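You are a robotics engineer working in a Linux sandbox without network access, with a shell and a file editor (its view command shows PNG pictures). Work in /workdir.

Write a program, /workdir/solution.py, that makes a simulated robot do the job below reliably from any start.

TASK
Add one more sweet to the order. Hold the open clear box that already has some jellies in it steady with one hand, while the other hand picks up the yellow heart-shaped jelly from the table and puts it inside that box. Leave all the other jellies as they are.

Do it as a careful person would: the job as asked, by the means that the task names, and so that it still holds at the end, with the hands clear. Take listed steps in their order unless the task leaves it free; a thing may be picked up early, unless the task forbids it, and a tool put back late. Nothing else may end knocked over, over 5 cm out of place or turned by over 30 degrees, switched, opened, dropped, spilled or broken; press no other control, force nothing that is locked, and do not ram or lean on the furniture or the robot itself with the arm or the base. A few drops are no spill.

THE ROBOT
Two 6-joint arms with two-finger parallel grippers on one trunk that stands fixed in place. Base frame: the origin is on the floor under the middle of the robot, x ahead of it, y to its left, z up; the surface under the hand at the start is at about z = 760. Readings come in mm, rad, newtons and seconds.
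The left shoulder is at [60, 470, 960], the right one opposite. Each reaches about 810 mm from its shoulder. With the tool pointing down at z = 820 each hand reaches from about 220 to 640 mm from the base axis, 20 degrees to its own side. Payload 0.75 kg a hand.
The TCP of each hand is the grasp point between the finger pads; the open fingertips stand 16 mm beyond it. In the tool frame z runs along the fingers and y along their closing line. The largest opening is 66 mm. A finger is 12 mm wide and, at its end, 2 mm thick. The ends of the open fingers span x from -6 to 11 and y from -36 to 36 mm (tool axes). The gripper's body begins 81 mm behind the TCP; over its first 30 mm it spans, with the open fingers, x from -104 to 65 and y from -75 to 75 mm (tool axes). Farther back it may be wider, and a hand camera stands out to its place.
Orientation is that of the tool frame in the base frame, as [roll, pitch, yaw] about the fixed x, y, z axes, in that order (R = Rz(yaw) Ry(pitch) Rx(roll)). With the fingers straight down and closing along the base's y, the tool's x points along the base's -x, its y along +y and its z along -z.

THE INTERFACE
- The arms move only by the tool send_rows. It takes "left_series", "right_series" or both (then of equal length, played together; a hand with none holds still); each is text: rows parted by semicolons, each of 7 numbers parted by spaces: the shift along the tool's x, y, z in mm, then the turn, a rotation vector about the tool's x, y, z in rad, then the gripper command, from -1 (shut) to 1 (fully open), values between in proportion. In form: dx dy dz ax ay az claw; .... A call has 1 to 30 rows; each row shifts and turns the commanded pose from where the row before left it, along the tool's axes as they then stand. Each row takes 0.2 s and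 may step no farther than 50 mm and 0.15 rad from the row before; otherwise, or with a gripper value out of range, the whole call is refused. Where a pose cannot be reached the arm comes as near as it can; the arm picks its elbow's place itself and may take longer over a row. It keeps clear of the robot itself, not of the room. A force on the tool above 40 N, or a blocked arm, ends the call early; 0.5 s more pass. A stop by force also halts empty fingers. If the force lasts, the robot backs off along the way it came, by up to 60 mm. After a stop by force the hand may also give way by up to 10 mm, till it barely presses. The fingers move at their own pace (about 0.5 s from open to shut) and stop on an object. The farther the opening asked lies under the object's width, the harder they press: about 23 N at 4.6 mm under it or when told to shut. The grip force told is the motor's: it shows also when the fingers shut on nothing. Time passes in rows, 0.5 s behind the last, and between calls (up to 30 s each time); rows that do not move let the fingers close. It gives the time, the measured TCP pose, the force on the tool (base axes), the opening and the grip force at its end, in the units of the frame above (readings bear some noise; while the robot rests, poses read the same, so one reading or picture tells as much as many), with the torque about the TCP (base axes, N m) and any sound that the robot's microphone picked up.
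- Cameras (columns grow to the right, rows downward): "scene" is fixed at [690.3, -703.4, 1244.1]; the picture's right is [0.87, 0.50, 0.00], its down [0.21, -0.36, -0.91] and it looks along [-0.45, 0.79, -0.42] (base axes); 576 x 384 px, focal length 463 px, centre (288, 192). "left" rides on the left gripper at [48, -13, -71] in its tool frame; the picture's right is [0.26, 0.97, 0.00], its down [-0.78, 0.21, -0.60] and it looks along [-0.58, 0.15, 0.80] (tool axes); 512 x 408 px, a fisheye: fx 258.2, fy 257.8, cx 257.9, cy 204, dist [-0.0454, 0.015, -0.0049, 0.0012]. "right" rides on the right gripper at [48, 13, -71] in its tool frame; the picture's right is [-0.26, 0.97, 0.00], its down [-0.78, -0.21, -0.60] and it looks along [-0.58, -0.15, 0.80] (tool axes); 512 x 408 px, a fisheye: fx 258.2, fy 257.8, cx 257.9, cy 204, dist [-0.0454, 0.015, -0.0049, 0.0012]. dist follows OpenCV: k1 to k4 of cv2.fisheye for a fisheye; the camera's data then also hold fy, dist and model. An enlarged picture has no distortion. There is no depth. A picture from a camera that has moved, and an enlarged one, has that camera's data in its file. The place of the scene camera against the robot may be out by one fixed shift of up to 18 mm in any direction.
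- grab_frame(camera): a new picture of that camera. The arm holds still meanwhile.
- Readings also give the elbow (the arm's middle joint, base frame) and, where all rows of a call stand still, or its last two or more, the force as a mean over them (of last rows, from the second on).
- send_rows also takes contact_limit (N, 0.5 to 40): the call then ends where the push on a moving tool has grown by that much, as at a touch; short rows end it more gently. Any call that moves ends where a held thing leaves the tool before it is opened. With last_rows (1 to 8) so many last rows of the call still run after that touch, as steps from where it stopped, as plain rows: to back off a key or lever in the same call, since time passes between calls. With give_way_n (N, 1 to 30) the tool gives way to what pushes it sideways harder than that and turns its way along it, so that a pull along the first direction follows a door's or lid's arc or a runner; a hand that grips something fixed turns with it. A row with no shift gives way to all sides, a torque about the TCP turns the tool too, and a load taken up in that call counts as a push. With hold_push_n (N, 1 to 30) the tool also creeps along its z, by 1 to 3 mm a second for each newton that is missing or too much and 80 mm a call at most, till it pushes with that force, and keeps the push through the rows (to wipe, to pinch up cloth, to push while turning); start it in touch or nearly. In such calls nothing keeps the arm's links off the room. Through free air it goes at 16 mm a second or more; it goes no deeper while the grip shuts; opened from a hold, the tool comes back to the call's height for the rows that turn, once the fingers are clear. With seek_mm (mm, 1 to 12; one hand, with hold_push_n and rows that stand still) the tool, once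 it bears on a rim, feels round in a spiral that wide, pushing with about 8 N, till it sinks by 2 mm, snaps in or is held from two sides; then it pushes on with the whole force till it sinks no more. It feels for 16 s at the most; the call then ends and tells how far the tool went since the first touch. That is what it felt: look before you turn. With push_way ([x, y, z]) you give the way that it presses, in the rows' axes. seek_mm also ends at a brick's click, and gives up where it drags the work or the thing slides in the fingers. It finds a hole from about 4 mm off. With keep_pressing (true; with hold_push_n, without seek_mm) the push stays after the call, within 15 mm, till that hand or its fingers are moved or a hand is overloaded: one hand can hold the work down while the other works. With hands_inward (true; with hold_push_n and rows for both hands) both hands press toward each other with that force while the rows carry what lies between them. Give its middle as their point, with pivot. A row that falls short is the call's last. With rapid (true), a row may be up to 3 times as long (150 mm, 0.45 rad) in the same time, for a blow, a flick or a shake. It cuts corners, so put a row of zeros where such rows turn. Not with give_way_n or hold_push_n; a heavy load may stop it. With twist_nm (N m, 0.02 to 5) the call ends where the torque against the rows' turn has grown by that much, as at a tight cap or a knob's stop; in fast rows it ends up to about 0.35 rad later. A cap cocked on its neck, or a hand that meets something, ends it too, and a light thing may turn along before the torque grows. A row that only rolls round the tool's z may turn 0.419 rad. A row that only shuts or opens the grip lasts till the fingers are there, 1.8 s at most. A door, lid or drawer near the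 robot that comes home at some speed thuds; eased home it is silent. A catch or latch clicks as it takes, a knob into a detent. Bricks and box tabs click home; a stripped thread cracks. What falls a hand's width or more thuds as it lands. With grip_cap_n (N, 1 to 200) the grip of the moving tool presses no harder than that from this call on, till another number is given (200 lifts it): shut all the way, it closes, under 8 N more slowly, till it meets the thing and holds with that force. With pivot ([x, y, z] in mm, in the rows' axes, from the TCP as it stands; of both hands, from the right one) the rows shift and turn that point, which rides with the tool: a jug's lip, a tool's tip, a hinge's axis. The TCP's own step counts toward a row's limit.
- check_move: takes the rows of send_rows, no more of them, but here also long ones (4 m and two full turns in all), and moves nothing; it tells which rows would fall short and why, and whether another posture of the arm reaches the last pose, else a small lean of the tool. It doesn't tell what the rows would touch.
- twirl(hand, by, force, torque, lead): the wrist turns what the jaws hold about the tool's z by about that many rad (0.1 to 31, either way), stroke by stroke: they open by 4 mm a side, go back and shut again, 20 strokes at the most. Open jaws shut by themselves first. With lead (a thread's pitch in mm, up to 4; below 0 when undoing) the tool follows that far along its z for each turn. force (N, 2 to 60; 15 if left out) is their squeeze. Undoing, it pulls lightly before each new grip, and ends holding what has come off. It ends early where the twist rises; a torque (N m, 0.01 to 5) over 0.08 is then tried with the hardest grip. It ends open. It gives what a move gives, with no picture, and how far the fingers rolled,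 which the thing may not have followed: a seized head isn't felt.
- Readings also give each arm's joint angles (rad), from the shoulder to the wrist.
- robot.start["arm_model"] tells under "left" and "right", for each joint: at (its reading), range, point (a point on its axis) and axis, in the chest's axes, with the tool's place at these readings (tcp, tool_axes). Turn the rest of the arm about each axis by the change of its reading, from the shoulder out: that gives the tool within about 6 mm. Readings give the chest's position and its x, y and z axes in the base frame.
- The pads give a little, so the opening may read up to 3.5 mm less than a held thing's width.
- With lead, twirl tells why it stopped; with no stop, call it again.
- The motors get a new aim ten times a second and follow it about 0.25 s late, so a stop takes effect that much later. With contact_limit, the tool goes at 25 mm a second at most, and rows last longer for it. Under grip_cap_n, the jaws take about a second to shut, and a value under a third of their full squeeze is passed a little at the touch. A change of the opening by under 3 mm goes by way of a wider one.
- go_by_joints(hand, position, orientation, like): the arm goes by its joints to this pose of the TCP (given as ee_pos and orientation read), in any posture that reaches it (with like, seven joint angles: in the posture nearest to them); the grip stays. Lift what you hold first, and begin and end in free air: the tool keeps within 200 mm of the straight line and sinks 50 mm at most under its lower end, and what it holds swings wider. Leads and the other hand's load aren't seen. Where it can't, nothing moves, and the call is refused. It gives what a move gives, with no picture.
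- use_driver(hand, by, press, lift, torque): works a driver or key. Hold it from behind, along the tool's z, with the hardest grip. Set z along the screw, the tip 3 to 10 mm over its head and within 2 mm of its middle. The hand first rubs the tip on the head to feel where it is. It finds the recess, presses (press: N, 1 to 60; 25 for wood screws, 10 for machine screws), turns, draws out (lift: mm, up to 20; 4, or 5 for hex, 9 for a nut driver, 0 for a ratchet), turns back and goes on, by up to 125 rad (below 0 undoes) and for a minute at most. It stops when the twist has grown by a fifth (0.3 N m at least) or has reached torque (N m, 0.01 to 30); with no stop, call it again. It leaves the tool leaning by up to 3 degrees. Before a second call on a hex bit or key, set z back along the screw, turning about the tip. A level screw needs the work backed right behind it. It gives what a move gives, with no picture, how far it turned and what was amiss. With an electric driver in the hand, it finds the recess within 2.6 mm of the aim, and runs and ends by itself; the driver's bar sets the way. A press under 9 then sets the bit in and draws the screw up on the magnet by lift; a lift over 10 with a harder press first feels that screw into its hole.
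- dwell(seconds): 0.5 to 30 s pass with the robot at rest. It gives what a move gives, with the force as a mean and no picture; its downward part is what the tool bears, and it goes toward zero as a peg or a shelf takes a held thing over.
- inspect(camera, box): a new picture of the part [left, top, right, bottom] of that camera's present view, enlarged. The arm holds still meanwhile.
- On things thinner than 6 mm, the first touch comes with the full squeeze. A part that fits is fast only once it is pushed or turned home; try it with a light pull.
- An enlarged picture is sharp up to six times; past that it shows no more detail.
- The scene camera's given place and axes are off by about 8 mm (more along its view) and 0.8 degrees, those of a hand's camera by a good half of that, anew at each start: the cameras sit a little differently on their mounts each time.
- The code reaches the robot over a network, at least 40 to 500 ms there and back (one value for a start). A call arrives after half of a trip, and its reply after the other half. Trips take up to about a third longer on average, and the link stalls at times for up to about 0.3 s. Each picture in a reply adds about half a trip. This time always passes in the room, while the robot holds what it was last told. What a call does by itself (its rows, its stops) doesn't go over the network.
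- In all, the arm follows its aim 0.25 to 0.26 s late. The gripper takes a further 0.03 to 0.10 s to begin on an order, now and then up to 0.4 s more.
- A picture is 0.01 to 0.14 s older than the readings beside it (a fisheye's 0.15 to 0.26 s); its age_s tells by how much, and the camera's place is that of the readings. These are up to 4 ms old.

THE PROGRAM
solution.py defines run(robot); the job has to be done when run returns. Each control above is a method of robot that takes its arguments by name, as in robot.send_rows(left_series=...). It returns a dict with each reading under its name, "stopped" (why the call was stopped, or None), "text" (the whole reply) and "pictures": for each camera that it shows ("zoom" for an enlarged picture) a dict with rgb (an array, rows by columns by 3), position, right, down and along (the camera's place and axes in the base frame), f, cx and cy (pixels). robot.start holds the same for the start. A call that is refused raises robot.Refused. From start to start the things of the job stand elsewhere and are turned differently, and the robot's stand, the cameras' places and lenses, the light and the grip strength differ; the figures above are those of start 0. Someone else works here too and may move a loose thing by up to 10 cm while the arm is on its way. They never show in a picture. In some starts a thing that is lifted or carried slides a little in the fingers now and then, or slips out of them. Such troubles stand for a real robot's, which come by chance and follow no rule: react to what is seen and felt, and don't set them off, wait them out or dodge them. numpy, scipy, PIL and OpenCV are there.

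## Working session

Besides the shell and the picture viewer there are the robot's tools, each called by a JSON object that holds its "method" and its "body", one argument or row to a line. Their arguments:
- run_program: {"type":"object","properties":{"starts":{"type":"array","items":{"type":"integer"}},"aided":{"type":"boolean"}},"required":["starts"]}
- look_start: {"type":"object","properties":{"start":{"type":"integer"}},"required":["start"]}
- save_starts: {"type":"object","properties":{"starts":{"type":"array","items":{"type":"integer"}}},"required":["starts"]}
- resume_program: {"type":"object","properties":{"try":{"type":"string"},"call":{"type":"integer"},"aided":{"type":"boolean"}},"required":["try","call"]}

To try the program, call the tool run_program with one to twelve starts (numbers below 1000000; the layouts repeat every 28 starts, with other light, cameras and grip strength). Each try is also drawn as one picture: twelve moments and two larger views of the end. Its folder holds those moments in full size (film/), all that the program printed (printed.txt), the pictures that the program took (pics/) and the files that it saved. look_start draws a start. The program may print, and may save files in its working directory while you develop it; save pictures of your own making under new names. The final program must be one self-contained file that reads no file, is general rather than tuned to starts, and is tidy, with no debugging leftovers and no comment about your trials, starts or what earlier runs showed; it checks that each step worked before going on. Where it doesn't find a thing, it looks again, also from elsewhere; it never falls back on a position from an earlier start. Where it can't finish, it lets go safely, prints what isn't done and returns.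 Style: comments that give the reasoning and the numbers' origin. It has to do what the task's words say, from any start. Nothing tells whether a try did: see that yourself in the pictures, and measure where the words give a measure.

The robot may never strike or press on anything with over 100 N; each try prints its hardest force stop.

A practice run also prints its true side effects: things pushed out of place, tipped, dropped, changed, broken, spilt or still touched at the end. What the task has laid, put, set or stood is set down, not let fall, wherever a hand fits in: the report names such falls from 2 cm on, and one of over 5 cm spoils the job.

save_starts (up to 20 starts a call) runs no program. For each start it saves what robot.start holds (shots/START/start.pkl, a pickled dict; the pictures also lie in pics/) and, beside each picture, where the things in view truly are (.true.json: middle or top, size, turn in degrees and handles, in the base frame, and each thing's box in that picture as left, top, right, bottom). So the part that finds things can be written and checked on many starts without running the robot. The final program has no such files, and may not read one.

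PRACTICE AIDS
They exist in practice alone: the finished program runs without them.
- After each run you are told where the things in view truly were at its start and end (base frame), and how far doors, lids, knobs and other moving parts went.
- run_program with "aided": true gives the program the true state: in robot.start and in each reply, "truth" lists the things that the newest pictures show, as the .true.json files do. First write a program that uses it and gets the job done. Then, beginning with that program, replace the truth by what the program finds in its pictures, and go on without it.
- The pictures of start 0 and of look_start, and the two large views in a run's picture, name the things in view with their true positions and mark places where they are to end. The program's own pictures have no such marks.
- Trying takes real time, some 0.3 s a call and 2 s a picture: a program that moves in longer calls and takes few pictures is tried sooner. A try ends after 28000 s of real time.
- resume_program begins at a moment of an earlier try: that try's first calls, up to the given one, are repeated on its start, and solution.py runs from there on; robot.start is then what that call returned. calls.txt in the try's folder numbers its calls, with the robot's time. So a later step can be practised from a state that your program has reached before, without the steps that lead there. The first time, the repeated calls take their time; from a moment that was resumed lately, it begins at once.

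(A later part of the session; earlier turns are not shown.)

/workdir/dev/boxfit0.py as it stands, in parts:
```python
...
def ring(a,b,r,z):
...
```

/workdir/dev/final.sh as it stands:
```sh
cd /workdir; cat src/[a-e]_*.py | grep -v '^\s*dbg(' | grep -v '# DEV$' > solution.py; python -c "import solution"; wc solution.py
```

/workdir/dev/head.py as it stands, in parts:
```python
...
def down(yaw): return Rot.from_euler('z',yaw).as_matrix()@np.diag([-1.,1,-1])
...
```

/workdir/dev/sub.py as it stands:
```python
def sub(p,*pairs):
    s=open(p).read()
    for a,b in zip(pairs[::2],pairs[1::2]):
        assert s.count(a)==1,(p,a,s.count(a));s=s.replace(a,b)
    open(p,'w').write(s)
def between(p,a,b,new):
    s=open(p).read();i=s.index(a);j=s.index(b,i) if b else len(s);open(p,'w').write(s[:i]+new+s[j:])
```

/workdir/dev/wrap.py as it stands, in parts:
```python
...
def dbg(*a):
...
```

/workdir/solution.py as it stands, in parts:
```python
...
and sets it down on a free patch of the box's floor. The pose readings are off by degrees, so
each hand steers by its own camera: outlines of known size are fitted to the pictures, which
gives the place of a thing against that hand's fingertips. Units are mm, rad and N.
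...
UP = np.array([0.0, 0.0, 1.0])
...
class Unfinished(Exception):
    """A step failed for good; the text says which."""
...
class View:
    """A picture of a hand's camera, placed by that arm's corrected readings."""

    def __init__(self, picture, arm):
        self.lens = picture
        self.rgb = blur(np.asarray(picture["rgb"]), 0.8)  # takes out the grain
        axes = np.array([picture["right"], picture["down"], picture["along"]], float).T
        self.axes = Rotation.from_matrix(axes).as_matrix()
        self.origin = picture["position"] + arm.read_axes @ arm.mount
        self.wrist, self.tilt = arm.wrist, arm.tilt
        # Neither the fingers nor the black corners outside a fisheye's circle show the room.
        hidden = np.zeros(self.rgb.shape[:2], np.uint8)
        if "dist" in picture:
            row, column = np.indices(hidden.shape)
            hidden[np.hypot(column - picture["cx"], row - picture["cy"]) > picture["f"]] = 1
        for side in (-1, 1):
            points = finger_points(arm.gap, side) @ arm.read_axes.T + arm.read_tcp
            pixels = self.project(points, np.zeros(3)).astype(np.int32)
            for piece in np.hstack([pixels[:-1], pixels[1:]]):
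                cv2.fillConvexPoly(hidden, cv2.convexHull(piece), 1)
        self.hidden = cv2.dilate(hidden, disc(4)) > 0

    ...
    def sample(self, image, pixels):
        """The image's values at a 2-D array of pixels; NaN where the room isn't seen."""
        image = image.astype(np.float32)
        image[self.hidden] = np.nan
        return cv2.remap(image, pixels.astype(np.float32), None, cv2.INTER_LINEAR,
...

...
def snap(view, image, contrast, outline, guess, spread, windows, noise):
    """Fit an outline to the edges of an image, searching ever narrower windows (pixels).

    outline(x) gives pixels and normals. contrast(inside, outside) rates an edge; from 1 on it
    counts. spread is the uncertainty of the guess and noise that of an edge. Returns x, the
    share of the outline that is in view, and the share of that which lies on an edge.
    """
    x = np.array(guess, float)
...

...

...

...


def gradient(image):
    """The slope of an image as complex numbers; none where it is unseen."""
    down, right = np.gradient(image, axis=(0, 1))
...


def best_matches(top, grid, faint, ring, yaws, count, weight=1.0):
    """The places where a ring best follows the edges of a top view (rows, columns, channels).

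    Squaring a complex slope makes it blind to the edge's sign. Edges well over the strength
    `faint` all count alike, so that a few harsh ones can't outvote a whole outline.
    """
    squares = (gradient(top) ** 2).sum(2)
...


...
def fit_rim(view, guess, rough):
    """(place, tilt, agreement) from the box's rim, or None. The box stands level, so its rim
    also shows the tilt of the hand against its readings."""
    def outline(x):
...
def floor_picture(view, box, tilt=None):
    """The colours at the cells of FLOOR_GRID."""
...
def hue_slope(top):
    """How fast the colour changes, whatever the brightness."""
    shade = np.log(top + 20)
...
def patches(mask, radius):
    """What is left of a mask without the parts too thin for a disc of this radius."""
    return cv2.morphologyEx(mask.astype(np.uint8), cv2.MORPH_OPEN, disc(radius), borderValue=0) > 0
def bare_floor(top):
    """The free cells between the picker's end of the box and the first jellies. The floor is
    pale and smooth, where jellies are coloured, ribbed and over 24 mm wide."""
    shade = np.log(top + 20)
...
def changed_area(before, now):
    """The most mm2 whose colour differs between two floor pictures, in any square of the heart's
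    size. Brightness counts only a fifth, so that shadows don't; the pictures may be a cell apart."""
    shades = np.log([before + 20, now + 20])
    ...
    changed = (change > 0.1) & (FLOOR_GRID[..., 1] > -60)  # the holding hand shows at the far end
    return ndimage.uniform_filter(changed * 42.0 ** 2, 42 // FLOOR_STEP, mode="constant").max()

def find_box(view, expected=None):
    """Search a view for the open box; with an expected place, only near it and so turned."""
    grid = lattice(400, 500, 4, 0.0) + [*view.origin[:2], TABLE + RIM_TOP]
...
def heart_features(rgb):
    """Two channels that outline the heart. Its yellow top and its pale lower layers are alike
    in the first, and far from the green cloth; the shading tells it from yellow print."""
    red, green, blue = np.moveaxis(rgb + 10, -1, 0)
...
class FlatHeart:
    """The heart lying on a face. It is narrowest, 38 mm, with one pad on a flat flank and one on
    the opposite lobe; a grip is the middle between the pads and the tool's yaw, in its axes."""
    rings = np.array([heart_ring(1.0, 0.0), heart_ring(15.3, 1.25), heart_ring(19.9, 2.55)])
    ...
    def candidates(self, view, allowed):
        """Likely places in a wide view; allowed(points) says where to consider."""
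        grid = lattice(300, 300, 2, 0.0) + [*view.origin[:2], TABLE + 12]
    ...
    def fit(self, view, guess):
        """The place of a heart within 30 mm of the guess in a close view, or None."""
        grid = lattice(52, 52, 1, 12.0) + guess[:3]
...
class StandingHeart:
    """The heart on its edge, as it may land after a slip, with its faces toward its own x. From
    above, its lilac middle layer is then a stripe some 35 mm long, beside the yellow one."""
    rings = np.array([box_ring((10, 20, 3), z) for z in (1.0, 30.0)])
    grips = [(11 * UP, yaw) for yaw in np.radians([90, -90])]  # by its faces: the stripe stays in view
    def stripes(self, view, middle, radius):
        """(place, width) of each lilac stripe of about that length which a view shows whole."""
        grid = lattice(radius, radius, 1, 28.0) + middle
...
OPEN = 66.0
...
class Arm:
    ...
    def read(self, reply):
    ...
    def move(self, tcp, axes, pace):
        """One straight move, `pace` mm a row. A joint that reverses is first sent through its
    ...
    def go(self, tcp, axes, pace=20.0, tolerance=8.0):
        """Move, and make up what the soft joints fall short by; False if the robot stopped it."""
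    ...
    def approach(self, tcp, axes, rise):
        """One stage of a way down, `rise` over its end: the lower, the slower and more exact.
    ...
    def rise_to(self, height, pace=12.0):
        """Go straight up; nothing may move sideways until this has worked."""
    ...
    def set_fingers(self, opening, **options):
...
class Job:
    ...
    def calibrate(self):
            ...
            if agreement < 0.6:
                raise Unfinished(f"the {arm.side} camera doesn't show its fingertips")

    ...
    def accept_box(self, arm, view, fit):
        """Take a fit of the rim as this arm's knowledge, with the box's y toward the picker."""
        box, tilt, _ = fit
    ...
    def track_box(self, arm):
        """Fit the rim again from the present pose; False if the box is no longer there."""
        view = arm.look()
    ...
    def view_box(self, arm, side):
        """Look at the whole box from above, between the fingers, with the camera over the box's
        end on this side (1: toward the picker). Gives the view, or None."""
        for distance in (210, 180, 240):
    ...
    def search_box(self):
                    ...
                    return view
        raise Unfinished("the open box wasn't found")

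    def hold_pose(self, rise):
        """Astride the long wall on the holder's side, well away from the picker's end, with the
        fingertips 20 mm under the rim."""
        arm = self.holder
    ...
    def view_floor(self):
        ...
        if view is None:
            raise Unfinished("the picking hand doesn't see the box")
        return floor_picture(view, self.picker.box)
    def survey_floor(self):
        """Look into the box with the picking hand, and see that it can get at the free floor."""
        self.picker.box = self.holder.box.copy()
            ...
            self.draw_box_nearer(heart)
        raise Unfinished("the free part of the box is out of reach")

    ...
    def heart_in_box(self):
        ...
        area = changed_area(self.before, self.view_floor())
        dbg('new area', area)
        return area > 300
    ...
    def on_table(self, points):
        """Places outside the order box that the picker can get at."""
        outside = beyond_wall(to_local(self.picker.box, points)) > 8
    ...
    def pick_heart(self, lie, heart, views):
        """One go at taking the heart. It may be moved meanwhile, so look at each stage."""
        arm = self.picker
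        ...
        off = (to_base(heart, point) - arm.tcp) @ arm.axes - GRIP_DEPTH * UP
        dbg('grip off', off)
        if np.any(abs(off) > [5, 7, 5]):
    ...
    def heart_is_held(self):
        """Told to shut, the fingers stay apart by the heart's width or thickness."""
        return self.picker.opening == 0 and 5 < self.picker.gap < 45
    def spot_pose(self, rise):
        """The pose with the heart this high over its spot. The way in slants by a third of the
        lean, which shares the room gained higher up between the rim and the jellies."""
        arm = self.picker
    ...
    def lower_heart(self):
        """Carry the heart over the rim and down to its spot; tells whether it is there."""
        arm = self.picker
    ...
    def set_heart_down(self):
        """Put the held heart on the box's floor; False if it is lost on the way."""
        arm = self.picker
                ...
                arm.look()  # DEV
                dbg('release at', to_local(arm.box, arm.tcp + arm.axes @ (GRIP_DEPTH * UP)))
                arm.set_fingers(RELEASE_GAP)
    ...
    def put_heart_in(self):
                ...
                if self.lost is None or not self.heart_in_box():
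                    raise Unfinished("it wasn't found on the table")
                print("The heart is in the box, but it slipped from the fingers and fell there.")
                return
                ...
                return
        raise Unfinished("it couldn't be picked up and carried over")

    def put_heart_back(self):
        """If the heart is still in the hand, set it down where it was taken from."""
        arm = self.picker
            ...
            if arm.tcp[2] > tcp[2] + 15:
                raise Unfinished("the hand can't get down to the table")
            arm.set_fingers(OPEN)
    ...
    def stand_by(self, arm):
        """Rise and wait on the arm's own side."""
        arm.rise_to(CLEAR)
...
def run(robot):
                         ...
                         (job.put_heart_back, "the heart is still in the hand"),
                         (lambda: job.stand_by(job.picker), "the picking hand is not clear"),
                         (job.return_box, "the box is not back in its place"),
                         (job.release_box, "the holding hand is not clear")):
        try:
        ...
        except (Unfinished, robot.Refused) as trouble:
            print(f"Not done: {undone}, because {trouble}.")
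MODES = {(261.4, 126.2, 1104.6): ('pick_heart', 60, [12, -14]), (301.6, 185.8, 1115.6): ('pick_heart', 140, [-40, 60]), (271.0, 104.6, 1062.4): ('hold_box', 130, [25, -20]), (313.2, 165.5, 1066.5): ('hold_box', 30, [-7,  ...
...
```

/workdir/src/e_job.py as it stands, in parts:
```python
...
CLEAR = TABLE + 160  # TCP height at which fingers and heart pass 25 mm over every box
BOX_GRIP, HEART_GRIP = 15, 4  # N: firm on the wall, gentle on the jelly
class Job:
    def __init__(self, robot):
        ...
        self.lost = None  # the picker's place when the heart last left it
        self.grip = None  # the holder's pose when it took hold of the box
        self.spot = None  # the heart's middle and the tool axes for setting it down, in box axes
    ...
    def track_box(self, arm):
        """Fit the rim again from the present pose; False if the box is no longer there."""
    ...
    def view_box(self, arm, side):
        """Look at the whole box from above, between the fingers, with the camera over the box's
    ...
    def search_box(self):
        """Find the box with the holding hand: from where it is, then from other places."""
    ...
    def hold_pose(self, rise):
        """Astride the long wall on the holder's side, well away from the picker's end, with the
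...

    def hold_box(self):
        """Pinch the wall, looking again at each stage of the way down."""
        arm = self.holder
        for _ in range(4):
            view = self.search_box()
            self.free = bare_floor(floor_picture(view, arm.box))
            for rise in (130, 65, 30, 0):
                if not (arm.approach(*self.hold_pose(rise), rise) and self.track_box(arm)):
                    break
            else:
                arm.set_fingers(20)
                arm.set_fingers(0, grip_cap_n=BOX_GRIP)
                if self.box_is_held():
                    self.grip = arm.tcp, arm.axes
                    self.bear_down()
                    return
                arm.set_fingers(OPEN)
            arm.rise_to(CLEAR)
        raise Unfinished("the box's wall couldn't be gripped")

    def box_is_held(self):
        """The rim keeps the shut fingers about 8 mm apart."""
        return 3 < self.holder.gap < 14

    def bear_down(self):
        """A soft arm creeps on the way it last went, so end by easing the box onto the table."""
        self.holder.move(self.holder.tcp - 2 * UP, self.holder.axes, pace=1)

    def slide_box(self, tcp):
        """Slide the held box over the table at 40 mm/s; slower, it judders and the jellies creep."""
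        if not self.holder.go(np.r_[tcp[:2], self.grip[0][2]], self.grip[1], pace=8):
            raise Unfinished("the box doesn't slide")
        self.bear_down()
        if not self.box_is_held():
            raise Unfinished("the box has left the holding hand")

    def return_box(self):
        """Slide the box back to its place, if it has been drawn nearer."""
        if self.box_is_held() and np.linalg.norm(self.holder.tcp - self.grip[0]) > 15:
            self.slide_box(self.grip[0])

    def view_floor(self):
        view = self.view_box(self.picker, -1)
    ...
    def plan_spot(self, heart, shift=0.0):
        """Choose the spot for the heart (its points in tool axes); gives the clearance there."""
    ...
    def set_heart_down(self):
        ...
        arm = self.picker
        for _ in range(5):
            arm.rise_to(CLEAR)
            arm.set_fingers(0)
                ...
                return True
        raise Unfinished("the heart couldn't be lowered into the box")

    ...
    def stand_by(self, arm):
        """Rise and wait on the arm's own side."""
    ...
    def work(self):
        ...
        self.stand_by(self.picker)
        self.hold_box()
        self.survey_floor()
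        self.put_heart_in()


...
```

{"method": "run_program", "body": {
  "starts": [2,7,8,9,12,13,21,22],
  "aided": true
}}

```text
start 2: the program ran to its end; ended at 186 s after 74 calls; force stops 0; side effects: none; picture: runs/023_start2/film.png
truly, at the start (base frame, mm): order box middle [480.0, -97.0, 808.0], turned 55.0 degrees; heart jelly middle [471.0, 228.0, 769.0]; flower jelly middle [417.0, -116.0, 793.0]; swirl jelly middle [417.0, -116.0, 774.0]; flower jelly middle [456.0, -86.0, 772.0]; star jelly middle [463.0, -146.0, 773.0]; shell jelly middle [501.0, -116.0, 794.0]; daisy jelly middle [485.0, -46.0, 792.0]; heart jelly middle [485.0, -46.0, 772.0]; rose jelly middle [503.0, -117.0, 773.0]; ring jelly middle [507.0, -180.0, 774.0]; dahlia jelly middle [533.0, -74.0, 773.0]; dessert fork middle [475.0, -305.0, 764.0], turned 76.0 degrees; daisy jelly middle [547.0, -148.0, 772.0]; barcode sticker middle [590.0, -145.0, 806.0], turned 62.0 degrees; flower jelly middle [577.0, 79.0, 794.0]
truly, at the end (base frame, mm): order box middle [480.0, -98.0, 808.0], turned 55.0 degrees; heart jelly middle [440.0, -44.0, 772.0]; flower jelly middle [417.0, -116.0, 793.0]; swirl jelly middle [418.0, -117.0, 774.0]; star jelly middle [464.0, -147.0, 773.0]; dessert fork middle [475.0, -305.0, 764.0], turned 76.0 degrees; shell jelly middle [502.0, -116.0, 794.0]; ring jelly middle [507.0, -181.0, 774.0]; flower jelly middle [457.0, -86.0, 772.0]; rose jelly middle [504.0, -117.0, 773.0]; daisy jelly middle [485.0, -46.0, 792.0]; daisy jelly middle [548.0, -149.0, 772.0]; barcode sticker middle [591.0, -145.0, 806.0], turned 62.0 degrees; heart jelly middle [485.0, -46.0, 772.0]; dahlia jelly middle [534.0, -74.0, 773.0]; crumpled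 tissue middle [558.0, -372.0, 772.0]

start 7: the program ran to its end; ended at 161 s after 69 calls; force stops 0; side effects: none; picture: runs/023_start7/film.png
truly, at the start (base frame, mm): order box middle [430.0, -47.0, 808.0], turned 55.0 degrees; heart jelly middle [392.0, 160.0, 769.0]; flower jelly middle [367.0, -66.0, 793.0]; swirl jelly middle [367.0, -66.0, 774.0]; star jelly middle [413.0, -96.0, 773.0]; shell jelly middle [451.0, -66.0, 794.0]; ring jelly middle [457.0, -130.0, 774.0]; flower jelly middle [406.0, -36.0, 772.0]; rose jelly middle [453.0, -67.0, 773.0]; daisy jelly middle [435.0, 4.0, 792.0]; dessert fork middle [425.0, -255.0, 764.0], turned 76.0 degrees; daisy jelly middle [497.0, -98.0, 772.0]; barcode sticker middle [540.0, -95.0, 806.0], turned 62.0 degrees; heart jelly middle [435.0, 4.0, 772.0]; dahlia jelly middle [483.0, -24.0, 773.0]; flower jelly middle [528.0, -55.0, 772.0]
truly, at the end (base frame, mm): order box middle [430.0, -47.0, 808.0], turned 55.0 degrees; heart jelly middle [388.0, 27.0, 772.0]; dessert fork middle [425.0, -255.0, 764.0], turned 76.0 degrees; flower jelly middle [366.0, -67.0, 793.0]; ring jelly middle [455.0, -133.0, 774.0]; star jelly middle [411.0, -98.0, 773.0]; shell jelly middle [450.0, -68.0, 794.0]; swirl jelly middle [366.0, -67.0, 774.0]; crumpled tissue middle [508.0, -322.0, 772.0]; flower jelly middle [527.0, 129.0, 794.0]; rose jelly middle [452.0, -69.0, 773.0]; daisy jelly middle [495.0, -101.0, 772.0]; barcode sticker middle [540.0, -95.0, 806.0], turned 62.0 degrees; flower jelly middle [405.0, -37.0, 772.0]; ring jelly middle [527.0, 128.0, 774.0]; order box lid middle [619.0, 124.0, 870.0], turned 118.0 degrees

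start 8: the program ran to its end; ended at 174 s after 77 calls; force stops 0; side effects: none; picture: runs/023_start8/film.png
truly, at the start (base frame, mm): order box middle [480.0, -97.0, 808.0], turned 55.0 degrees; heart jelly middle [481.0, 179.0, 769.0]; flower jelly middle [417.0, -116.0, 793.0]; swirl jelly middle [417.0, -116.0, 774.0]; star jelly middle [463.0, -146.0, 773.0]; flower jelly middle [456.0, -86.0, 772.0]; shell jelly middle [501.0, -116.0, 794.0]; daisy jelly middle [485.0, -46.0, 792.0]; rose jelly middle [503.0, -117.0, 773.0]; ring jelly middle [507.0, -180.0, 774.0]; heart jelly middle [485.0, -46.0, 772.0]; dessert fork middle [475.0, -305.0, 764.0], turned 76.0 degrees; dahlia jelly middle [533.0, -74.0, 773.0]; daisy jelly middle [547.0, -148.0, 772.0]; barcode sticker middle [590.0, -145.0, 806.0], turned 62.0 degrees; flower jelly middle [578.0, -105.0, 772.0]
truly, at the end (base frame, mm): order box middle [481.0, -99.0, 808.0], turned 55.0 degrees; heart jelly middle [431.0, -55.0, 772.0]; flower jelly middle [418.0, -117.0, 793.0]; swirl jelly middle [418.0, -117.0, 774.0]; star jelly middle [464.0, -147.0, 773.0]; dessert fork middle [475.0, -305.0, 764.0], turned 76.0 degrees; shell jelly middle [502.0, -116.0, 794.0]; ring jelly middle [508.0, -180.0, 774.0]; flower jelly middle [457.0, -87.0, 772.0]; rose jelly middle [504.0, -117.0, 773.0]; daisy jelly middle [485.0, -46.0, 792.0]; daisy jelly middle [548.0, -149.0, 772.0]; barcode sticker middle [591.0, -146.0, 806.0], turned 62.0 degrees; heart jelly middle [486.0, -46.0, 772.0]; dahlia jelly middle [534.0, -75.0, 773.0]; crumpled tissue middle [558.0, -372.0, 772.0]

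start 9: the program ran to its end; ended at 142 s after 58 calls; force stops 0; side effects: none; picture: runs/023_start9/film.png
truly, at the start (base frame, mm): order box middle [430.0, -47.0, 808.0], turned 55.0 degrees; heart jelly middle [403.0, 158.0, 769.0]; flower jelly middle [367.0, -66.0, 793.0]; swirl jelly middle [367.0, -66.0, 774.0]; shell jelly middle [451.0, -66.0, 794.0]; star jelly middle [413.0, -96.0, 773.0]; daisy jelly middle [435.0, 4.0, 792.0]; flower jelly middle [406.0, -36.0, 772.0]; rose jelly middle [453.0, -67.0, 773.0]; ring jelly middle [457.0, -130.0, 774.0]; heart jelly middle [435.0, 4.0, 772.0]; barcode sticker middle [540.0, -95.0, 806.0], turned 62.0 degrees; dahlia jelly middle [483.0, -24.0, 773.0]; daisy jelly middle [497.0, -98.0, 772.0]; flower jelly middle [528.0, -55.0, 772.0]; dessert fork middle [425.0, -255.0, 764.0], turned 76.0 degrees
truly, at the end (base frame, mm): order box middle [430.0, -49.0, 808.0], turned 54.0 degrees; heart jelly middle [370.0, 6.0, 772.0]; dessert fork middle [425.0, -255.0, 764.0], turned 76.0 degrees; flower jelly middle [367.0, -67.0, 793.0]; ring jelly middle [456.0, -133.0, 774.0]; star jelly middle [413.0, -98.0, 773.0]; shell jelly middle [451.0, -68.0, 794.0]; swirl jelly middle [367.0, -68.0, 774.0]; crumpled tissue middle [508.0, -322.0, 772.0]; flower jelly middle [527.0, 129.0, 794.0]; rose jelly middle [453.0, -69.0, 773.0]; barcode sticker middle [540.0, -97.0, 806.0], turned 62.0 degrees; daisy jelly middle [497.0, -102.0, 772.0]; flower jelly middle [406.0, -38.0, 772.0]; ring jelly middle [527.0, 128.0, 774.0]; daisy jelly middle [435.0, 2.0, 792.0]

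start 12: the program ran to its end; ended at 173 s after 62 calls; force stops 2, the hardest at 40 N; side effects: none; picture: runs/023_start12/film.png
truly, at the start (base frame, mm): order box middle [480.0, -97.0, 808.0], turned 55.0 degrees; heart jelly middle [380.0, 102.0, 769.0]; flower jelly middle [417.0, -116.0, 793.0]; swirl jelly middle [417.0, -116.0, 774.0]; daisy jelly middle [485.0, -46.0, 792.0]; star jelly middle [463.0, -146.0, 773.0]; shell jelly middle [501.0, -116.0, 794.0]; flower jelly middle [577.0, 79.0, 794.0]; flower jelly middle [456.0, -86.0, 772.0]; heart jelly middle [485.0, -46.0, 772.0]; ring jelly middle [507.0, -180.0, 774.0]; ring jelly middle [577.0, 78.0, 774.0]; rose jelly middle [503.0, -117.0, 773.0]; shell jelly middle [595.0, 25.0, 794.0]; dessert fork middle [475.0, -305.0, 764.0], turned 76.0 degrees; order box lid middle [669.0, 74.0, 870.0], turned 118.0 degrees
truly, at the end (base frame, mm): order box middle [481.0, -96.0, 808.0], turned 55.0 degrees; heart jelly middle [448.0, -38.0, 772.0]; flower jelly middle [418.0, -115.0, 793.0]; swirl jelly middle [419.0, -115.0, 774.0]; star jelly middle [465.0, -145.0, 773.0]; dessert fork middle [475.0, -305.0, 764.0], turned 76.0 degrees; shell jelly middle [503.0, -115.0, 794.0]; ring jelly middle [508.0, -179.0, 774.0]; flower jelly middle [458.0, -85.0, 772.0]; rose jelly middle [505.0, -116.0, 773.0]; daisy jelly middle [486.0, -44.0, 792.0]; daisy jelly middle [549.0, -147.0, 772.0]; barcode sticker middle [592.0, -143.0, 806.0], turned 62.0 degrees; heart jelly middle [486.0, -45.0, 772.0]; crumpled tissue middle [558.0, -372.0, 772.0]; dahlia jelly middle [535.0, -72.0, 773.0]

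start 13: the program ran to its end; ended at 152 s after 65 calls; force stops 0; side effects: none; picture: runs/023_start13/film.png
truly, at the start (base frame, mm): order box middle [430.0, -97.0, 808.0], turned 55.0 degrees; heart jelly middle [422.0, 189.0, 769.0]; flower jelly middle [367.0, -116.0, 793.0]; swirl jelly middle [367.0, -116.0, 774.0]; shell jelly middle [451.0, -116.0, 794.0]; daisy jelly middle [435.0, -46.0, 792.0]; flower jelly middle [406.0, -86.0, 772.0]; star jelly middle [413.0, -146.0, 773.0]; heart jelly middle [435.0, -46.0, 772.0]; rose jelly middle [453.0, -117.0, 773.0]; ring jelly middle [457.0, -180.0, 774.0]; dahlia jelly middle [483.0, -74.0, 773.0]; barcode sticker middle [540.0, -145.0, 806.0], turned 62.0 degrees; daisy jelly middle [497.0, -148.0, 772.0]; flower jelly middle [528.0, -105.0, 772.0]; flower jelly middle [527.0, 79.0, 794.0]
truly, at the end (base frame, mm): order box middle [431.0, -97.0, 808.0], turned 54.0 degrees; heart jelly middle [383.0, -44.0, 772.0]; flower jelly middle [368.0, -116.0, 793.0]; star jelly middle [414.0, -146.0, 773.0]; swirl jelly middle [368.0, -116.0, 774.0]; shell jelly middle [452.0, -116.0, 794.0]; ring jelly middle [457.0, -181.0, 774.0]; dessert fork middle [425.0, -305.0, 764.0], turned 76.0 degrees; flower jelly middle [407.0, -86.0, 772.0]; rose jelly middle [454.0, -117.0, 773.0]; daisy jelly middle [498.0, -150.0, 772.0]; barcode sticker middle [541.0, -145.0, 806.0], turned 61.0 degrees; daisy jelly middle [436.0, -46.0, 792.0]; heart jelly middle [436.0, -46.0, 772.0]; dahlia jelly middle [484.0, -76.0, 773.0]; crumpled tissue middle [508.0, -372.0, 772.0]

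start 21: the program ran to its end; ended at 217 s after 96 calls; force stops 0; side effects: none; picture: runs/023_start21/film.png
truly, at the start (base frame, mm): order box middle [480.0, -197.0, 808.0], turned 55.0 degrees; heart jelly middle [480.0, 140.0, 769.0]; flower jelly middle [417.0, -216.0, 793.0]; swirl jelly middle [417.0, -216.0, 774.0]; shell jelly middle [501.0, -216.0, 794.0]; star jelly middle [463.0, -246.0, 773.0]; flower jelly middle [456.0, -186.0, 772.0]; daisy jelly middle [485.0, -146.0, 792.0]; rose jelly middle [503.0, -217.0, 773.0]; heart jelly middle [485.0, -146.0, 772.0]; ring jelly middle [507.0, -280.0, 774.0]; dahlia jelly middle [533.0, -174.0, 773.0]; daisy jelly middle [547.0, -248.0, 772.0]; barcode sticker middle [590.0, -245.0, 806.0], turned 62.0 degrees; dessert fork middle [475.0, -405.0, 764.0], turned 76.0 degrees; flower jelly middle [578.0, -205.0, 772.0]
truly, at the end (base frame, mm): order box middle [477.0, -196.0, 808.0], turned 56.0 degrees; heart jelly middle [476.0, 138.0, 769.0]; flower jelly middle [414.0, -217.0, 793.0]; swirl jelly middle [414.0, -218.0, 774.0]; shell jelly middle [498.0, -215.0, 794.0]; flower jelly middle [452.0, -186.0, 772.0]; star jelly middle [461.0, -246.0, 773.0]; daisy jelly middle [479.0, -145.0, 792.0]; heart jelly middle [480.0, -145.0, 772.0]; rose jelly middle [500.0, -216.0, 773.0]; ring jelly middle [506.0, -279.0, 774.0]; dahlia jelly middle [529.0, -171.0, 773.0]; daisy jelly middle [545.0, -245.0, 772.0]; barcode sticker middle [588.0, -240.0, 806.0], turned 64.0 degrees; dessert fork middle [475.0, -405.0, 764.0], turned 76.0 degrees; flower jelly middle [575.0, -201.0, 772.0]
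Not done: the heart is not in the box, because the heart couldn't be lowered into the box.

start 22: the program ran to its end; ended at 158 s after 63 calls; force stops 4, the hardest at 40 N; side effects: none; picture: runs/023_start22/film.png
truly, at the start (base frame, mm): order box middle [430.0, -147.0, 808.0], turned 55.0 degrees; heart jelly middle [379.0, 134.0, 769.0]; flower jelly middle [367.0, -166.0, 793.0]; shell jelly middle [451.0, -166.0, 794.0]; star jelly middle [413.0, -196.0, 773.0]; swirl jelly middle [367.0, -166.0, 774.0]; flower jelly middle [527.0, 29.0, 794.0]; ring jelly middle [457.0, -230.0, 774.0]; barcode sticker middle [540.0, -195.0, 806.0], turned 62.0 degrees; flower jelly middle [406.0, -136.0, 772.0]; rose jelly middle [453.0, -167.0, 773.0]; daisy jelly middle [435.0, -96.0, 792.0]; ring jelly middle [527.0, 28.0, 774.0]; dessert fork middle [425.0, -355.0, 764.0], turned 76.0 degrees; daisy jelly middle [497.0, -198.0, 772.0]; order box lid middle [619.0, 24.0, 870.0], turned 118.0 degrees
truly, at the end (base frame, mm): order box middle [429.0, -145.0, 808.0], turned 55.0 degrees; heart jelly middle [382.0, -102.0, 772.0]; flower jelly middle [367.0, -164.0, 793.0]; swirl jelly middle [367.0, -164.0, 774.0]; star jelly middle [413.0, -195.0, 773.0]; shell jelly middle [451.0, -164.0, 794.0]; ring jelly middle [457.0, -229.0, 774.0]; flower jelly middle [406.0, -134.0, 772.0]; rose jelly middle [453.0, -165.0, 773.0]; daisy jelly middle [435.0, -93.0, 792.0]; dessert fork middle [425.0, -355.0, 764.0], turned 76.0 degrees; barcode sticker middle [540.0, -193.0, 806.0], turned 62.0 degrees; daisy jelly middle [498.0, -196.0, 772.0]; heart jelly middle [435.0, -94.0, 772.0]; dahlia jelly middle [483.0, -122.0, 773.0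]; flower jelly middle [528.0, -152.0, 772.0]
```

```bash
cd /workdir && grep -h STOP runs/023_start13/dbg.txt; cat > /tmp/e.py <<'EOF'
exec(open('dev/sub.py').read())
p='src/e_job.py'
between(p,'    def hold_box','    def view_floor','''    def hold_box(self):
        """See to it that the wall is pinched, looking again at each stage of the way down."""
        arm = self.holder
        if self.box_is_held():
            return
        self.stand_by(self.picker)
        for _ in range(4):
            if arm.opening < OPEN:
                arm.set_fingers(OPEN)
            arm.rise_to(CLEAR)
            self.free = bare_floor(floor_picture(self.search_box(), arm.box))
            if all(arm.approach(*self.hold_pose(rise), rise) and self.track_box(arm)
                   for rise in (130, 65, 30, 0)):
                arm.set_fingers(20)
                arm.set_fingers(0, grip_cap_n=BOX_GRIP)
                if self.box_is_held():
                    self.home = self.home or (arm.tcp, arm.axes)
                    self.bear_down()
                    return
        raise Unfinished("the box's wall couldn't be gripped")

    def box_is_held(self):
        """The rim keeps the shut fingers about 8 mm apart."""
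        self.holder.read(self.robot.dwell(seconds=0.5))
        return self.holder.opening == 0 and 3 < self.holder.gap < 14

    def bear_down(self):
        """A soft arm creeps on the way it last went, so end by easing the box onto the table."""
        self.holder.move(self.holder.tcp - 2 * UP, self.holder.axes, pace=1)

    def slide_box(self, goal):
        """Slide the held box over the table at 40 mm/s; slower, it judders and the jellies creep."""
        tcp, axes = self.home
        if self.holder.go(np.r_[goal[:2], tcp[2]], axes, pace=8):
            self.bear_down()
        elif self.box_is_held():
            raise Unfinished("the box doesn't slide")
        self.hold_box()

    def return_box(self):
        """Slide the box back to its place, if it has been drawn nearer."""
        for _ in range(3):
            if self.home is None or np.linalg.norm(self.holder.tcp - self.home[0]) < 15:
                return
            self.hold_box()
            self.slide_box(self.home[0])
        raise Unfinished("it doesn't follow the hand")

''')
sub(p,"self.grip = None  # the holder's pose when it took hold of the box","self.home = None  # the holder's pose when it first took hold of the box",
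'''            if not self.box_is_held():
                raise Unfinished("the box has left the holding hand")
            if self.plan_spot(self.held) < -3:''','''            self.hold_box()
            if attempt > 0:
                self.view_box(arm, -1)  # the box may stand elsewhere by now
            if self.plan_spot(self.held) < -4:''','''        for _ in range(5):
            arm.rise_to(CLEAR)''','''        for attempt in range(5):
            arm.rise_to(CLEAR)''','''Unfinished("the heart couldn't be lowered into the box")''','''Unfinished("it couldn't be lowered to the box's floor")''')
EOF
python /tmp/e.py; sh dev/final.sh; awk 'length>104{print FILENAME":"FNR": "length": "$0}' solution.py; python -m pyflakes solution.py 2>&1 | head
```

```text
[42] STOP shaken 31.7
 1032  6465 51194 solution.py
solution.py:211: 106:     peaks = np.argwhere((scores == ndimage.maximum_filter(scores, (5, 9, 9), mode="wrap")) & (scores > 0))
solution.py:289: 105:     marks = ndimage.binary_fill_holes(cv2.morphologyEx(marks.astype(np.uint8), cv2.MORPH_CLOSE, disc(2)))
solution.py:359: 105:         for place in best_matches(heart_features(top), grid, 0.04, self.rings[0], self.yaws, 40, weight):
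solution.py:393: 107:         labels, _ = ndimage.label(patches((np.minimum(red, blue) > 1.02 * green) & (red < 1.25 * blue), 1))
solution.py:395: 106:         for label in np.setdiff1d(np.flatnonzero(np.bincount(labels.ravel()) > 80), [0, *labels[border]]):
solution.py:438: 109:     allowed = np.arccos(np.clip((distance ** 2 + length ** 2 - reach ** 2) / (2 * distance * length), -1, 1))
solution.py:475: 106:         cosine = (x * x + y * y + z * z - self.upper ** 2 - self.fore ** 2) / (2 * self.upper * self.fore)
solution.py:479: 106:         return np.r_[waist, shoulder, elbow, (forearm.inv() * Rotation.from_matrix(axes)).as_euler("ZYZ")]
solution.py:524: 109:         count = 1 + int(max(np.linalg.norm(read_tcp - self.read_tcp) / pace, abs(goal - start).sum() / 0.09))
solution.py:592: 110:     return np.vstack([part.reshape(-1, 3) for part in [finger_points(gap, -1), finger_points(gap, 1), *body]])
solution.py:611: 108:     return step * ndimage.map_coordinates(distance, [cells[..., 1], cells[..., 0]], order=1, mode="nearest")
solution.py:672: 114:     away = distance_to(tall, grid, heart[:3] + 8 * np.eye(3)) - distance_to(tall, grid, heart[:3] - 8 * np.eye(3))
solution.py:682: 107:                 room = np.maximum(distance_to(tall, grid, points), points[:, 2] - heart[2] - LID_TOP).min()
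solution.py:684: 115:                 grips.append((min(room, 20) + min(room, 0) - jut + roll, room, point, turn(-heart[3] * UP) @ axes))
solution.py:716: 110:                     arm.go(*arm.reaching(np.array([x, arm.shoulder[1] / 2, TABLE + 240]), pointing_down(yaw)))
solution.py:879: 109:         arm.go(*arm.reaching(point, pointing_down(arm.yaw_within_range(point, yaw)), distance), tolerance=20)
solution.py:904: 107:         views += [self.view_table(heart[:2] + [40, -30], -2.0, 230), self.view_table(heart[:2], -0.6, 230)]
solution.py:909: 114:             goal = arm.reaching(to_base(heart, point - rise * axes[:, 2]), turn(heart[3] * UP) @ axes, GRIP_DEPTH)
python3.13: No module named pyflakes
```

```bash
cd /workdir && cp -r src src_v3 && cat > src/a_head.py <<'EOF'
"""Put the yellow heart jelly into the open order box while the other hand holds the box.

The right hand pinches a long wall of the box; the left hand takes the heart from the table
and sets it down on a free patch of the box's floor. The pose readings are off by degrees, so
each hand steers by its own camera: outlines of known size are fitted to the pictures, which
gives the place of a thing against that hand's fingertips. Units are mm, rad and N.
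"""
import cv2
import numpy as np
from scipy import ndimage
from scipy.interpolate import CubicSpline
from scipy.optimize import least_squares
from scipy.spatial.transform import Rotation

TABLE = 760.0  # height of the table top, from the robot's description
UP = np.array([0.0, 0.0, 1.0])

# Shapes of the things, measured in calibrated pictures. A thing's place is (x, y, z, yaw) of
# the middle of its foot; the box's own x runs across it and its y along it.
RIM_OUTER = (92.0, 123.0, 32.5)  # half width, half length, corner radius
RIM_INNER = (87.0, 118.0, 35.0)
BOX_FOOT = (79.0, 110.0, 22.0)
RIM_TOP, RIM_SKIRT, FLOOR_TOP = 95.0, 86.0, 3.0  # heights over the table
STACK_TOP = 48.0  # two jellies on each other, the highest that the box holds
LID_TOP = 112.0  # the lidded boxes, the tallest things on the table
HEART_RADIUS = CubicSpline(  # against the angle from the heart's point
    np.radians([0, 7, 15, 30, 50, 70, 90, 110, 130, 150, 165, 180]),
    [22.6, 21.3, 18.8, 16.8, 16.6, 18.1, 20.8, 22.5, 22.1, 19.9, 17.3, 15.2], bc_type="clamped")
FINGER = np.array([  # sections in tool axes: z, least and most x, least and most y from the pad
    [-72, -18, 20, 8, 31], [-54, -29, 28, 6, 31], [-42, -25, 27, 5, 31], [-30, -20, 17, 4, 28],
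    [16, -3, 8, 0, 2]])


class Unfinished(Exception):
    """A step failed for good; the text says why."""


# ---------------------------------------------------------------- geometry

def turn(rotvec):
    return Rotation.from_rotvec(rotvec).as_matrix()


def length(vectors):
    return np.linalg.norm(vectors, axis=-1)


def unit(vectors):
    return vectors / (length(vectors)[..., None] + 1e-9)


def wrap(angle):
    return (angle + np.pi) % (2 * np.pi) - np.pi


def to_base(place, points):
    return np.asarray(points, float) @ turn(place[3] * UP).T + place[:3]


def to_local(place, points):
    return (points - place[:3]) @ turn(place[3] * UP)


def lattice(half_x, half_y, step, z):
    """Points of a level grid round the origin, indexed [y, x] like a picture."""
    x, y = np.meshgrid(*(np.arange(-half, half + 0.1, step) for half in (half_x, half_y)))
    return np.stack([x, y, np.full_like(x, z)], -1)


def box_ring(shape, z):
    """Points round a rounded rectangle, anticlockwise; on the box about 6 mm apart."""
    half_x, half_y, radius = shape
    arc = (np.arange(8) + 0.5) * np.pi / 16
    quarter = np.r_[half_x + 1j * (half_y - radius) * (np.arange(14) + 0.5) / 14,
                    half_x - radius + 1j * (half_y - radius) + radius * np.exp(1j * arc),
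                    (half_x - radius) * (np.arange(9, 0, -1) - 0.5) / 9 + 1j * half_y]
    half = np.r_[quarter, -quarter[::-1].conj()]
    loop = np.r_[half, -half]
    return np.c_[loop.real, loop.imag, np.full(len(loop), z)]


def heart_ring(z, inset):
    """Points round the heart, anticlockwise, with its point along x."""
    angle = np.radians(np.arange(-178, 180, 4))
    radius = HEART_RADIUS(abs(angle)) - inset
    return np.c_[radius * np.cos(angle), radius * np.sin(angle), np.full(len(angle), z)]


def finger_points(gap, side):
    """Points along the four long edges of one wedge-shaped finger, in tool axes."""
    z = np.linspace(16, -72, 17)
    rear, front, pad, back = (np.interp(z, FINGER[:, 0], column) for column in FINGER.T[1:])
    edges = [np.c_[x, side * (gap / 2 + y), z] for x in (rear, front) for y in (pad, back)]
    return np.stack(edges, 1)


EOF
cat > src/b_vision.py <<'EOF'
# ---------------------------------------------------------------- pictures

def blur(image, sigma):
    return cv2.GaussianBlur(image.astype(np.float32), (0, 0), sigma)


def disc(radius):
    return cv2.getStructuringElement(cv2.MORPH_ELLIPSE, (2 * radius + 1, 2 * radius + 1))


def patches(mask, radius):
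    """What is left of a mask without the parts too thin for a disc of this radius."""
    return cv2.morphologyEx(mask.astype(np.uint8), cv2.MORPH_OPEN, disc(radius), borderValue=0) > 0


def gradient(image):
    """The slope of an image as complex numbers; none where it is unseen."""
    down, right = np.gradient(image, axis=(0, 1))
    return np.nan_to_num(right + 1j * down)


class View:
    """A picture of a hand's camera, placed by that arm's corrected readings."""

    def __init__(self, picture, arm):
        self.lens = picture
        self.rgb = blur(np.asarray(picture["rgb"]), 0.8)  # takes out the grain
        axes = np.array([picture["right"], picture["down"], picture["along"]], float).T
        self.axes = Rotation.from_matrix(axes).as_matrix()
        self.origin = picture["position"] + arm.read_axes @ arm.mount
        self.wrist, self.tilt = arm.wrist, arm.tilt
        # Neither the fingers nor the black corners outside a fisheye's circle show the room.
        hidden = np.zeros(self.rgb.shape[:2], np.uint8)
        if "dist" in picture:
            row, column = np.indices(hidden.shape)
            hidden[np.hypot(column - picture["cx"], row - picture["cy"]) > picture["f"]] = 1
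        for side in (-1, 1):
            points = finger_points(arm.gap, side) @ arm.read_axes.T + arm.read_tcp
            pixels = self.project(points, np.zeros(3)).astype(np.int32)
            for piece in np.hstack([pixels[:-1], pixels[1:]]):
                cv2.fillConvexPoly(hidden, cv2.convexHull(piece), 1)
        self.hidden = cv2.dilate(hidden, disc(4)) > 0

    def project(self, points, tilt=None):
        """The pixels of points in the base frame, were the hand so tilted against its readings."""
        tilt = self.tilt if tilt is None else tilt
        ray = ((points - self.wrist) @ turn(tilt) + self.wrist - self.origin) @ self.axes
        lens, off = self.lens, length(ray[..., :2]) + 1e-9
        if "dist" in lens:
            angle = np.arctan2(off, ray[..., 2])
            scale = angle * np.polyval([*lens["dist"][::-1], 1], angle ** 2) / off
        else:
            scale = 1 / np.maximum(ray[..., 2], 0.2 * off)
        focal = [lens["f"], lens.get("fy", lens["f"])]
        return ray[..., :2] * scale[..., None] * focal + [lens["cx"], lens["cy"]]

    def sample(self, image, pixels):
        """The image's values at a 2-D array of pixels; NaN where the room isn't seen."""
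        image = image.astype(np.float32)
        image[self.hidden] = np.nan
        return cv2.remap(image, pixels.astype(np.float32), None, cv2.INTER_LINEAR,
                         borderValue=[np.nan] * 4)

    def colours(self, grid, tilt=None):
        """The colours seen at a grid of points: a top view, true to scale at the grid's height."""
        return self.sample(self.rgb, self.project(grid, tilt))

    def silhouette(self, rings, place, tilt=None):
        """Pixels and outward normals of a thing's outline: the envelope of a few level rings."""
        pixels = self.project(to_base(place, rings), tilt)
        along = unit(np.roll(pixels[0], -1, 0) - np.roll(pixels[0], 1, 0))
        normals = np.c_[-along[:, 1], along[:, 0]]
        outermost = (pixels * normals).sum(2).argmax(0)
        return pixels[outermost, np.arange(len(normals))], normals


def snap(view, image, contrast, outline, guess, spread, windows, noise):
    """Fit an outline to the edges of an image, searching ever narrower windows (pixels).

    outline(x) gives pixels and normals. contrast(inside, outside) rates an edge; from 1 on it
    counts. spread is the uncertainty of the guess and noise that of an edge. Returns x, the
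    share of the outline that is in view, and the share of that which lies on an edge.
    """
    x = np.array(guess, float)
    for window in windows:
        pixels, normals = outline(x)
        steps = np.arange(-window - 1, window + 1.1, 0.25)
        profile = view.sample(image, pixels[:, None] + steps[:, None] * normals[:, None])
        strength = contrast(profile[:, :-8], profile[:, 8:])  # across two pixels
        seen = np.isfinite(strength[:, strength.shape[1] // 2])
        strength = np.nan_to_num(strength)
        found = seen & (strength.max(1) > 1)
        edges = pixels + steps[4:-4][strength.argmax(1), None] * normals

        def misses(y):
            return ((outline(y)[0] - edges) * normals).sum(1)[found] / noise

        def residuals(y):
            miss, soft = misses(y), max(0.5, window / noise / 4)  # stray edges: Cauchy loss
            return np.r_[np.sign(miss) * soft * np.sqrt(np.log1p((miss / soft) ** 2)),
                         (y - guess) / spread]

        x = least_squares(residuals, x, x_scale=spread, max_nfev=12).x
    return x, seen.mean(), (abs(misses(x)) < 0.5).sum() / max(seen.sum(), 1)


def best_matches(top, grid, faint, ring, yaws, count, weight=1.0):
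    """The places where a ring best follows the edges of a top view (rows, columns, channels).

    Squaring a complex slope makes it blind to the edge's sign. Edges well over the strength
    `faint` all count alike, so that a few harsh ones can't outvote a whole outline.
    """
    squares = (gradient(top) ** 2).sum(2)
    field = squares / (np.sqrt(abs(squares)) + faint) ** 2
    parts = [(part, blur(part(field), 1.2)) for part in (np.real, np.imag)]
    loop = (ring[:, 0] + 1j * ring[:, 1]) / (grid[0, 1, 0] - grid[0, 0, 0])
    normals = 1j * (np.roll(loop, -1) - np.roll(loop, 1))
    half = int(abs(loop).max()) + 1
    scores = np.zeros((len(yaws), *field.shape))
    for score, spin in zip(scores, np.exp(1j * yaws)):
        cells = np.round(loop * spin) + half * (1 + 1j)
        kernel = np.zeros((2 * half + 1, 2 * half + 1), complex)
        np.add.at(kernel, (cells.imag.astype(int), cells.real.astype(int)),
                  (normals / abs(normals) * spin) ** 2)
        for part, image in parts:
            score += cv2.filter2D(image, -1, part(kernel).copy(), borderType=cv2.BORDER_CONSTANT)
    scores *= weight
    highest = ndimage.maximum_filter(scores, (5, 9, 9), mode="wrap")
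    peaks = np.argwhere((scores == highest) & (scores > 0))
    peaks = peaks[np.argsort(-scores[tuple(peaks.T)])[:count]]
    return [np.array([*grid[row, column, :2], TABLE, yaws[k]]) for k, row, column in peaks]


def calibrate_mount(arm, picture):
    """(shift, agreement): the camera's shift on its mount, from where it sees the fingertips."""
    view = View(picture, arm)
    view.hidden[:] = False
    # Outer edge, end and inner edge of a fingertip, with y counted from its pad.
    edges = np.array([[[7.5, 1.6, 16], [11.6, 10.4, -4]], [[-2.5, 0, 16], [7.5, 0, 16]],
                      [[-14.1, 3, -20], [-2.5, 0, 16]]]) + [0, arm.gap / 2, 0]
    edges = np.vstack([edges, edges[:, ::-1] * [1, -1, 1]])
    share = np.linspace(0.15, 0.85, 10)[:, None, None]
    points = edges[:, 0] + share * (edges[:, 1] - edges[:, 0])

    def outline(shift):
        pixels = view.project((points - shift) @ arm.read_axes.T + arm.read_tcp, np.zeros(3))
        along = unit(np.gradient(pixels, axis=0)).reshape(-1, 2)
        return pixels.reshape(-1, 2), np.c_[along[:, 1], -along[:, 0]]

    def contrast(inside, outside):  # the fingers are dark
        return (outside - inside) * (inside < 130) / 8

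    # Started from several sides, one of the fits keeps off the edges in the background.
    guesses = np.vstack([np.zeros(3), 6 * np.eye(3), -6 * np.eye(3)])
    fits = [snap(view, view.rgb.max(2), contrast, outline, guess, np.full(3, 8.0),
                 (25, 15, 8, 4, 3), 2.0) for guess in guesses]
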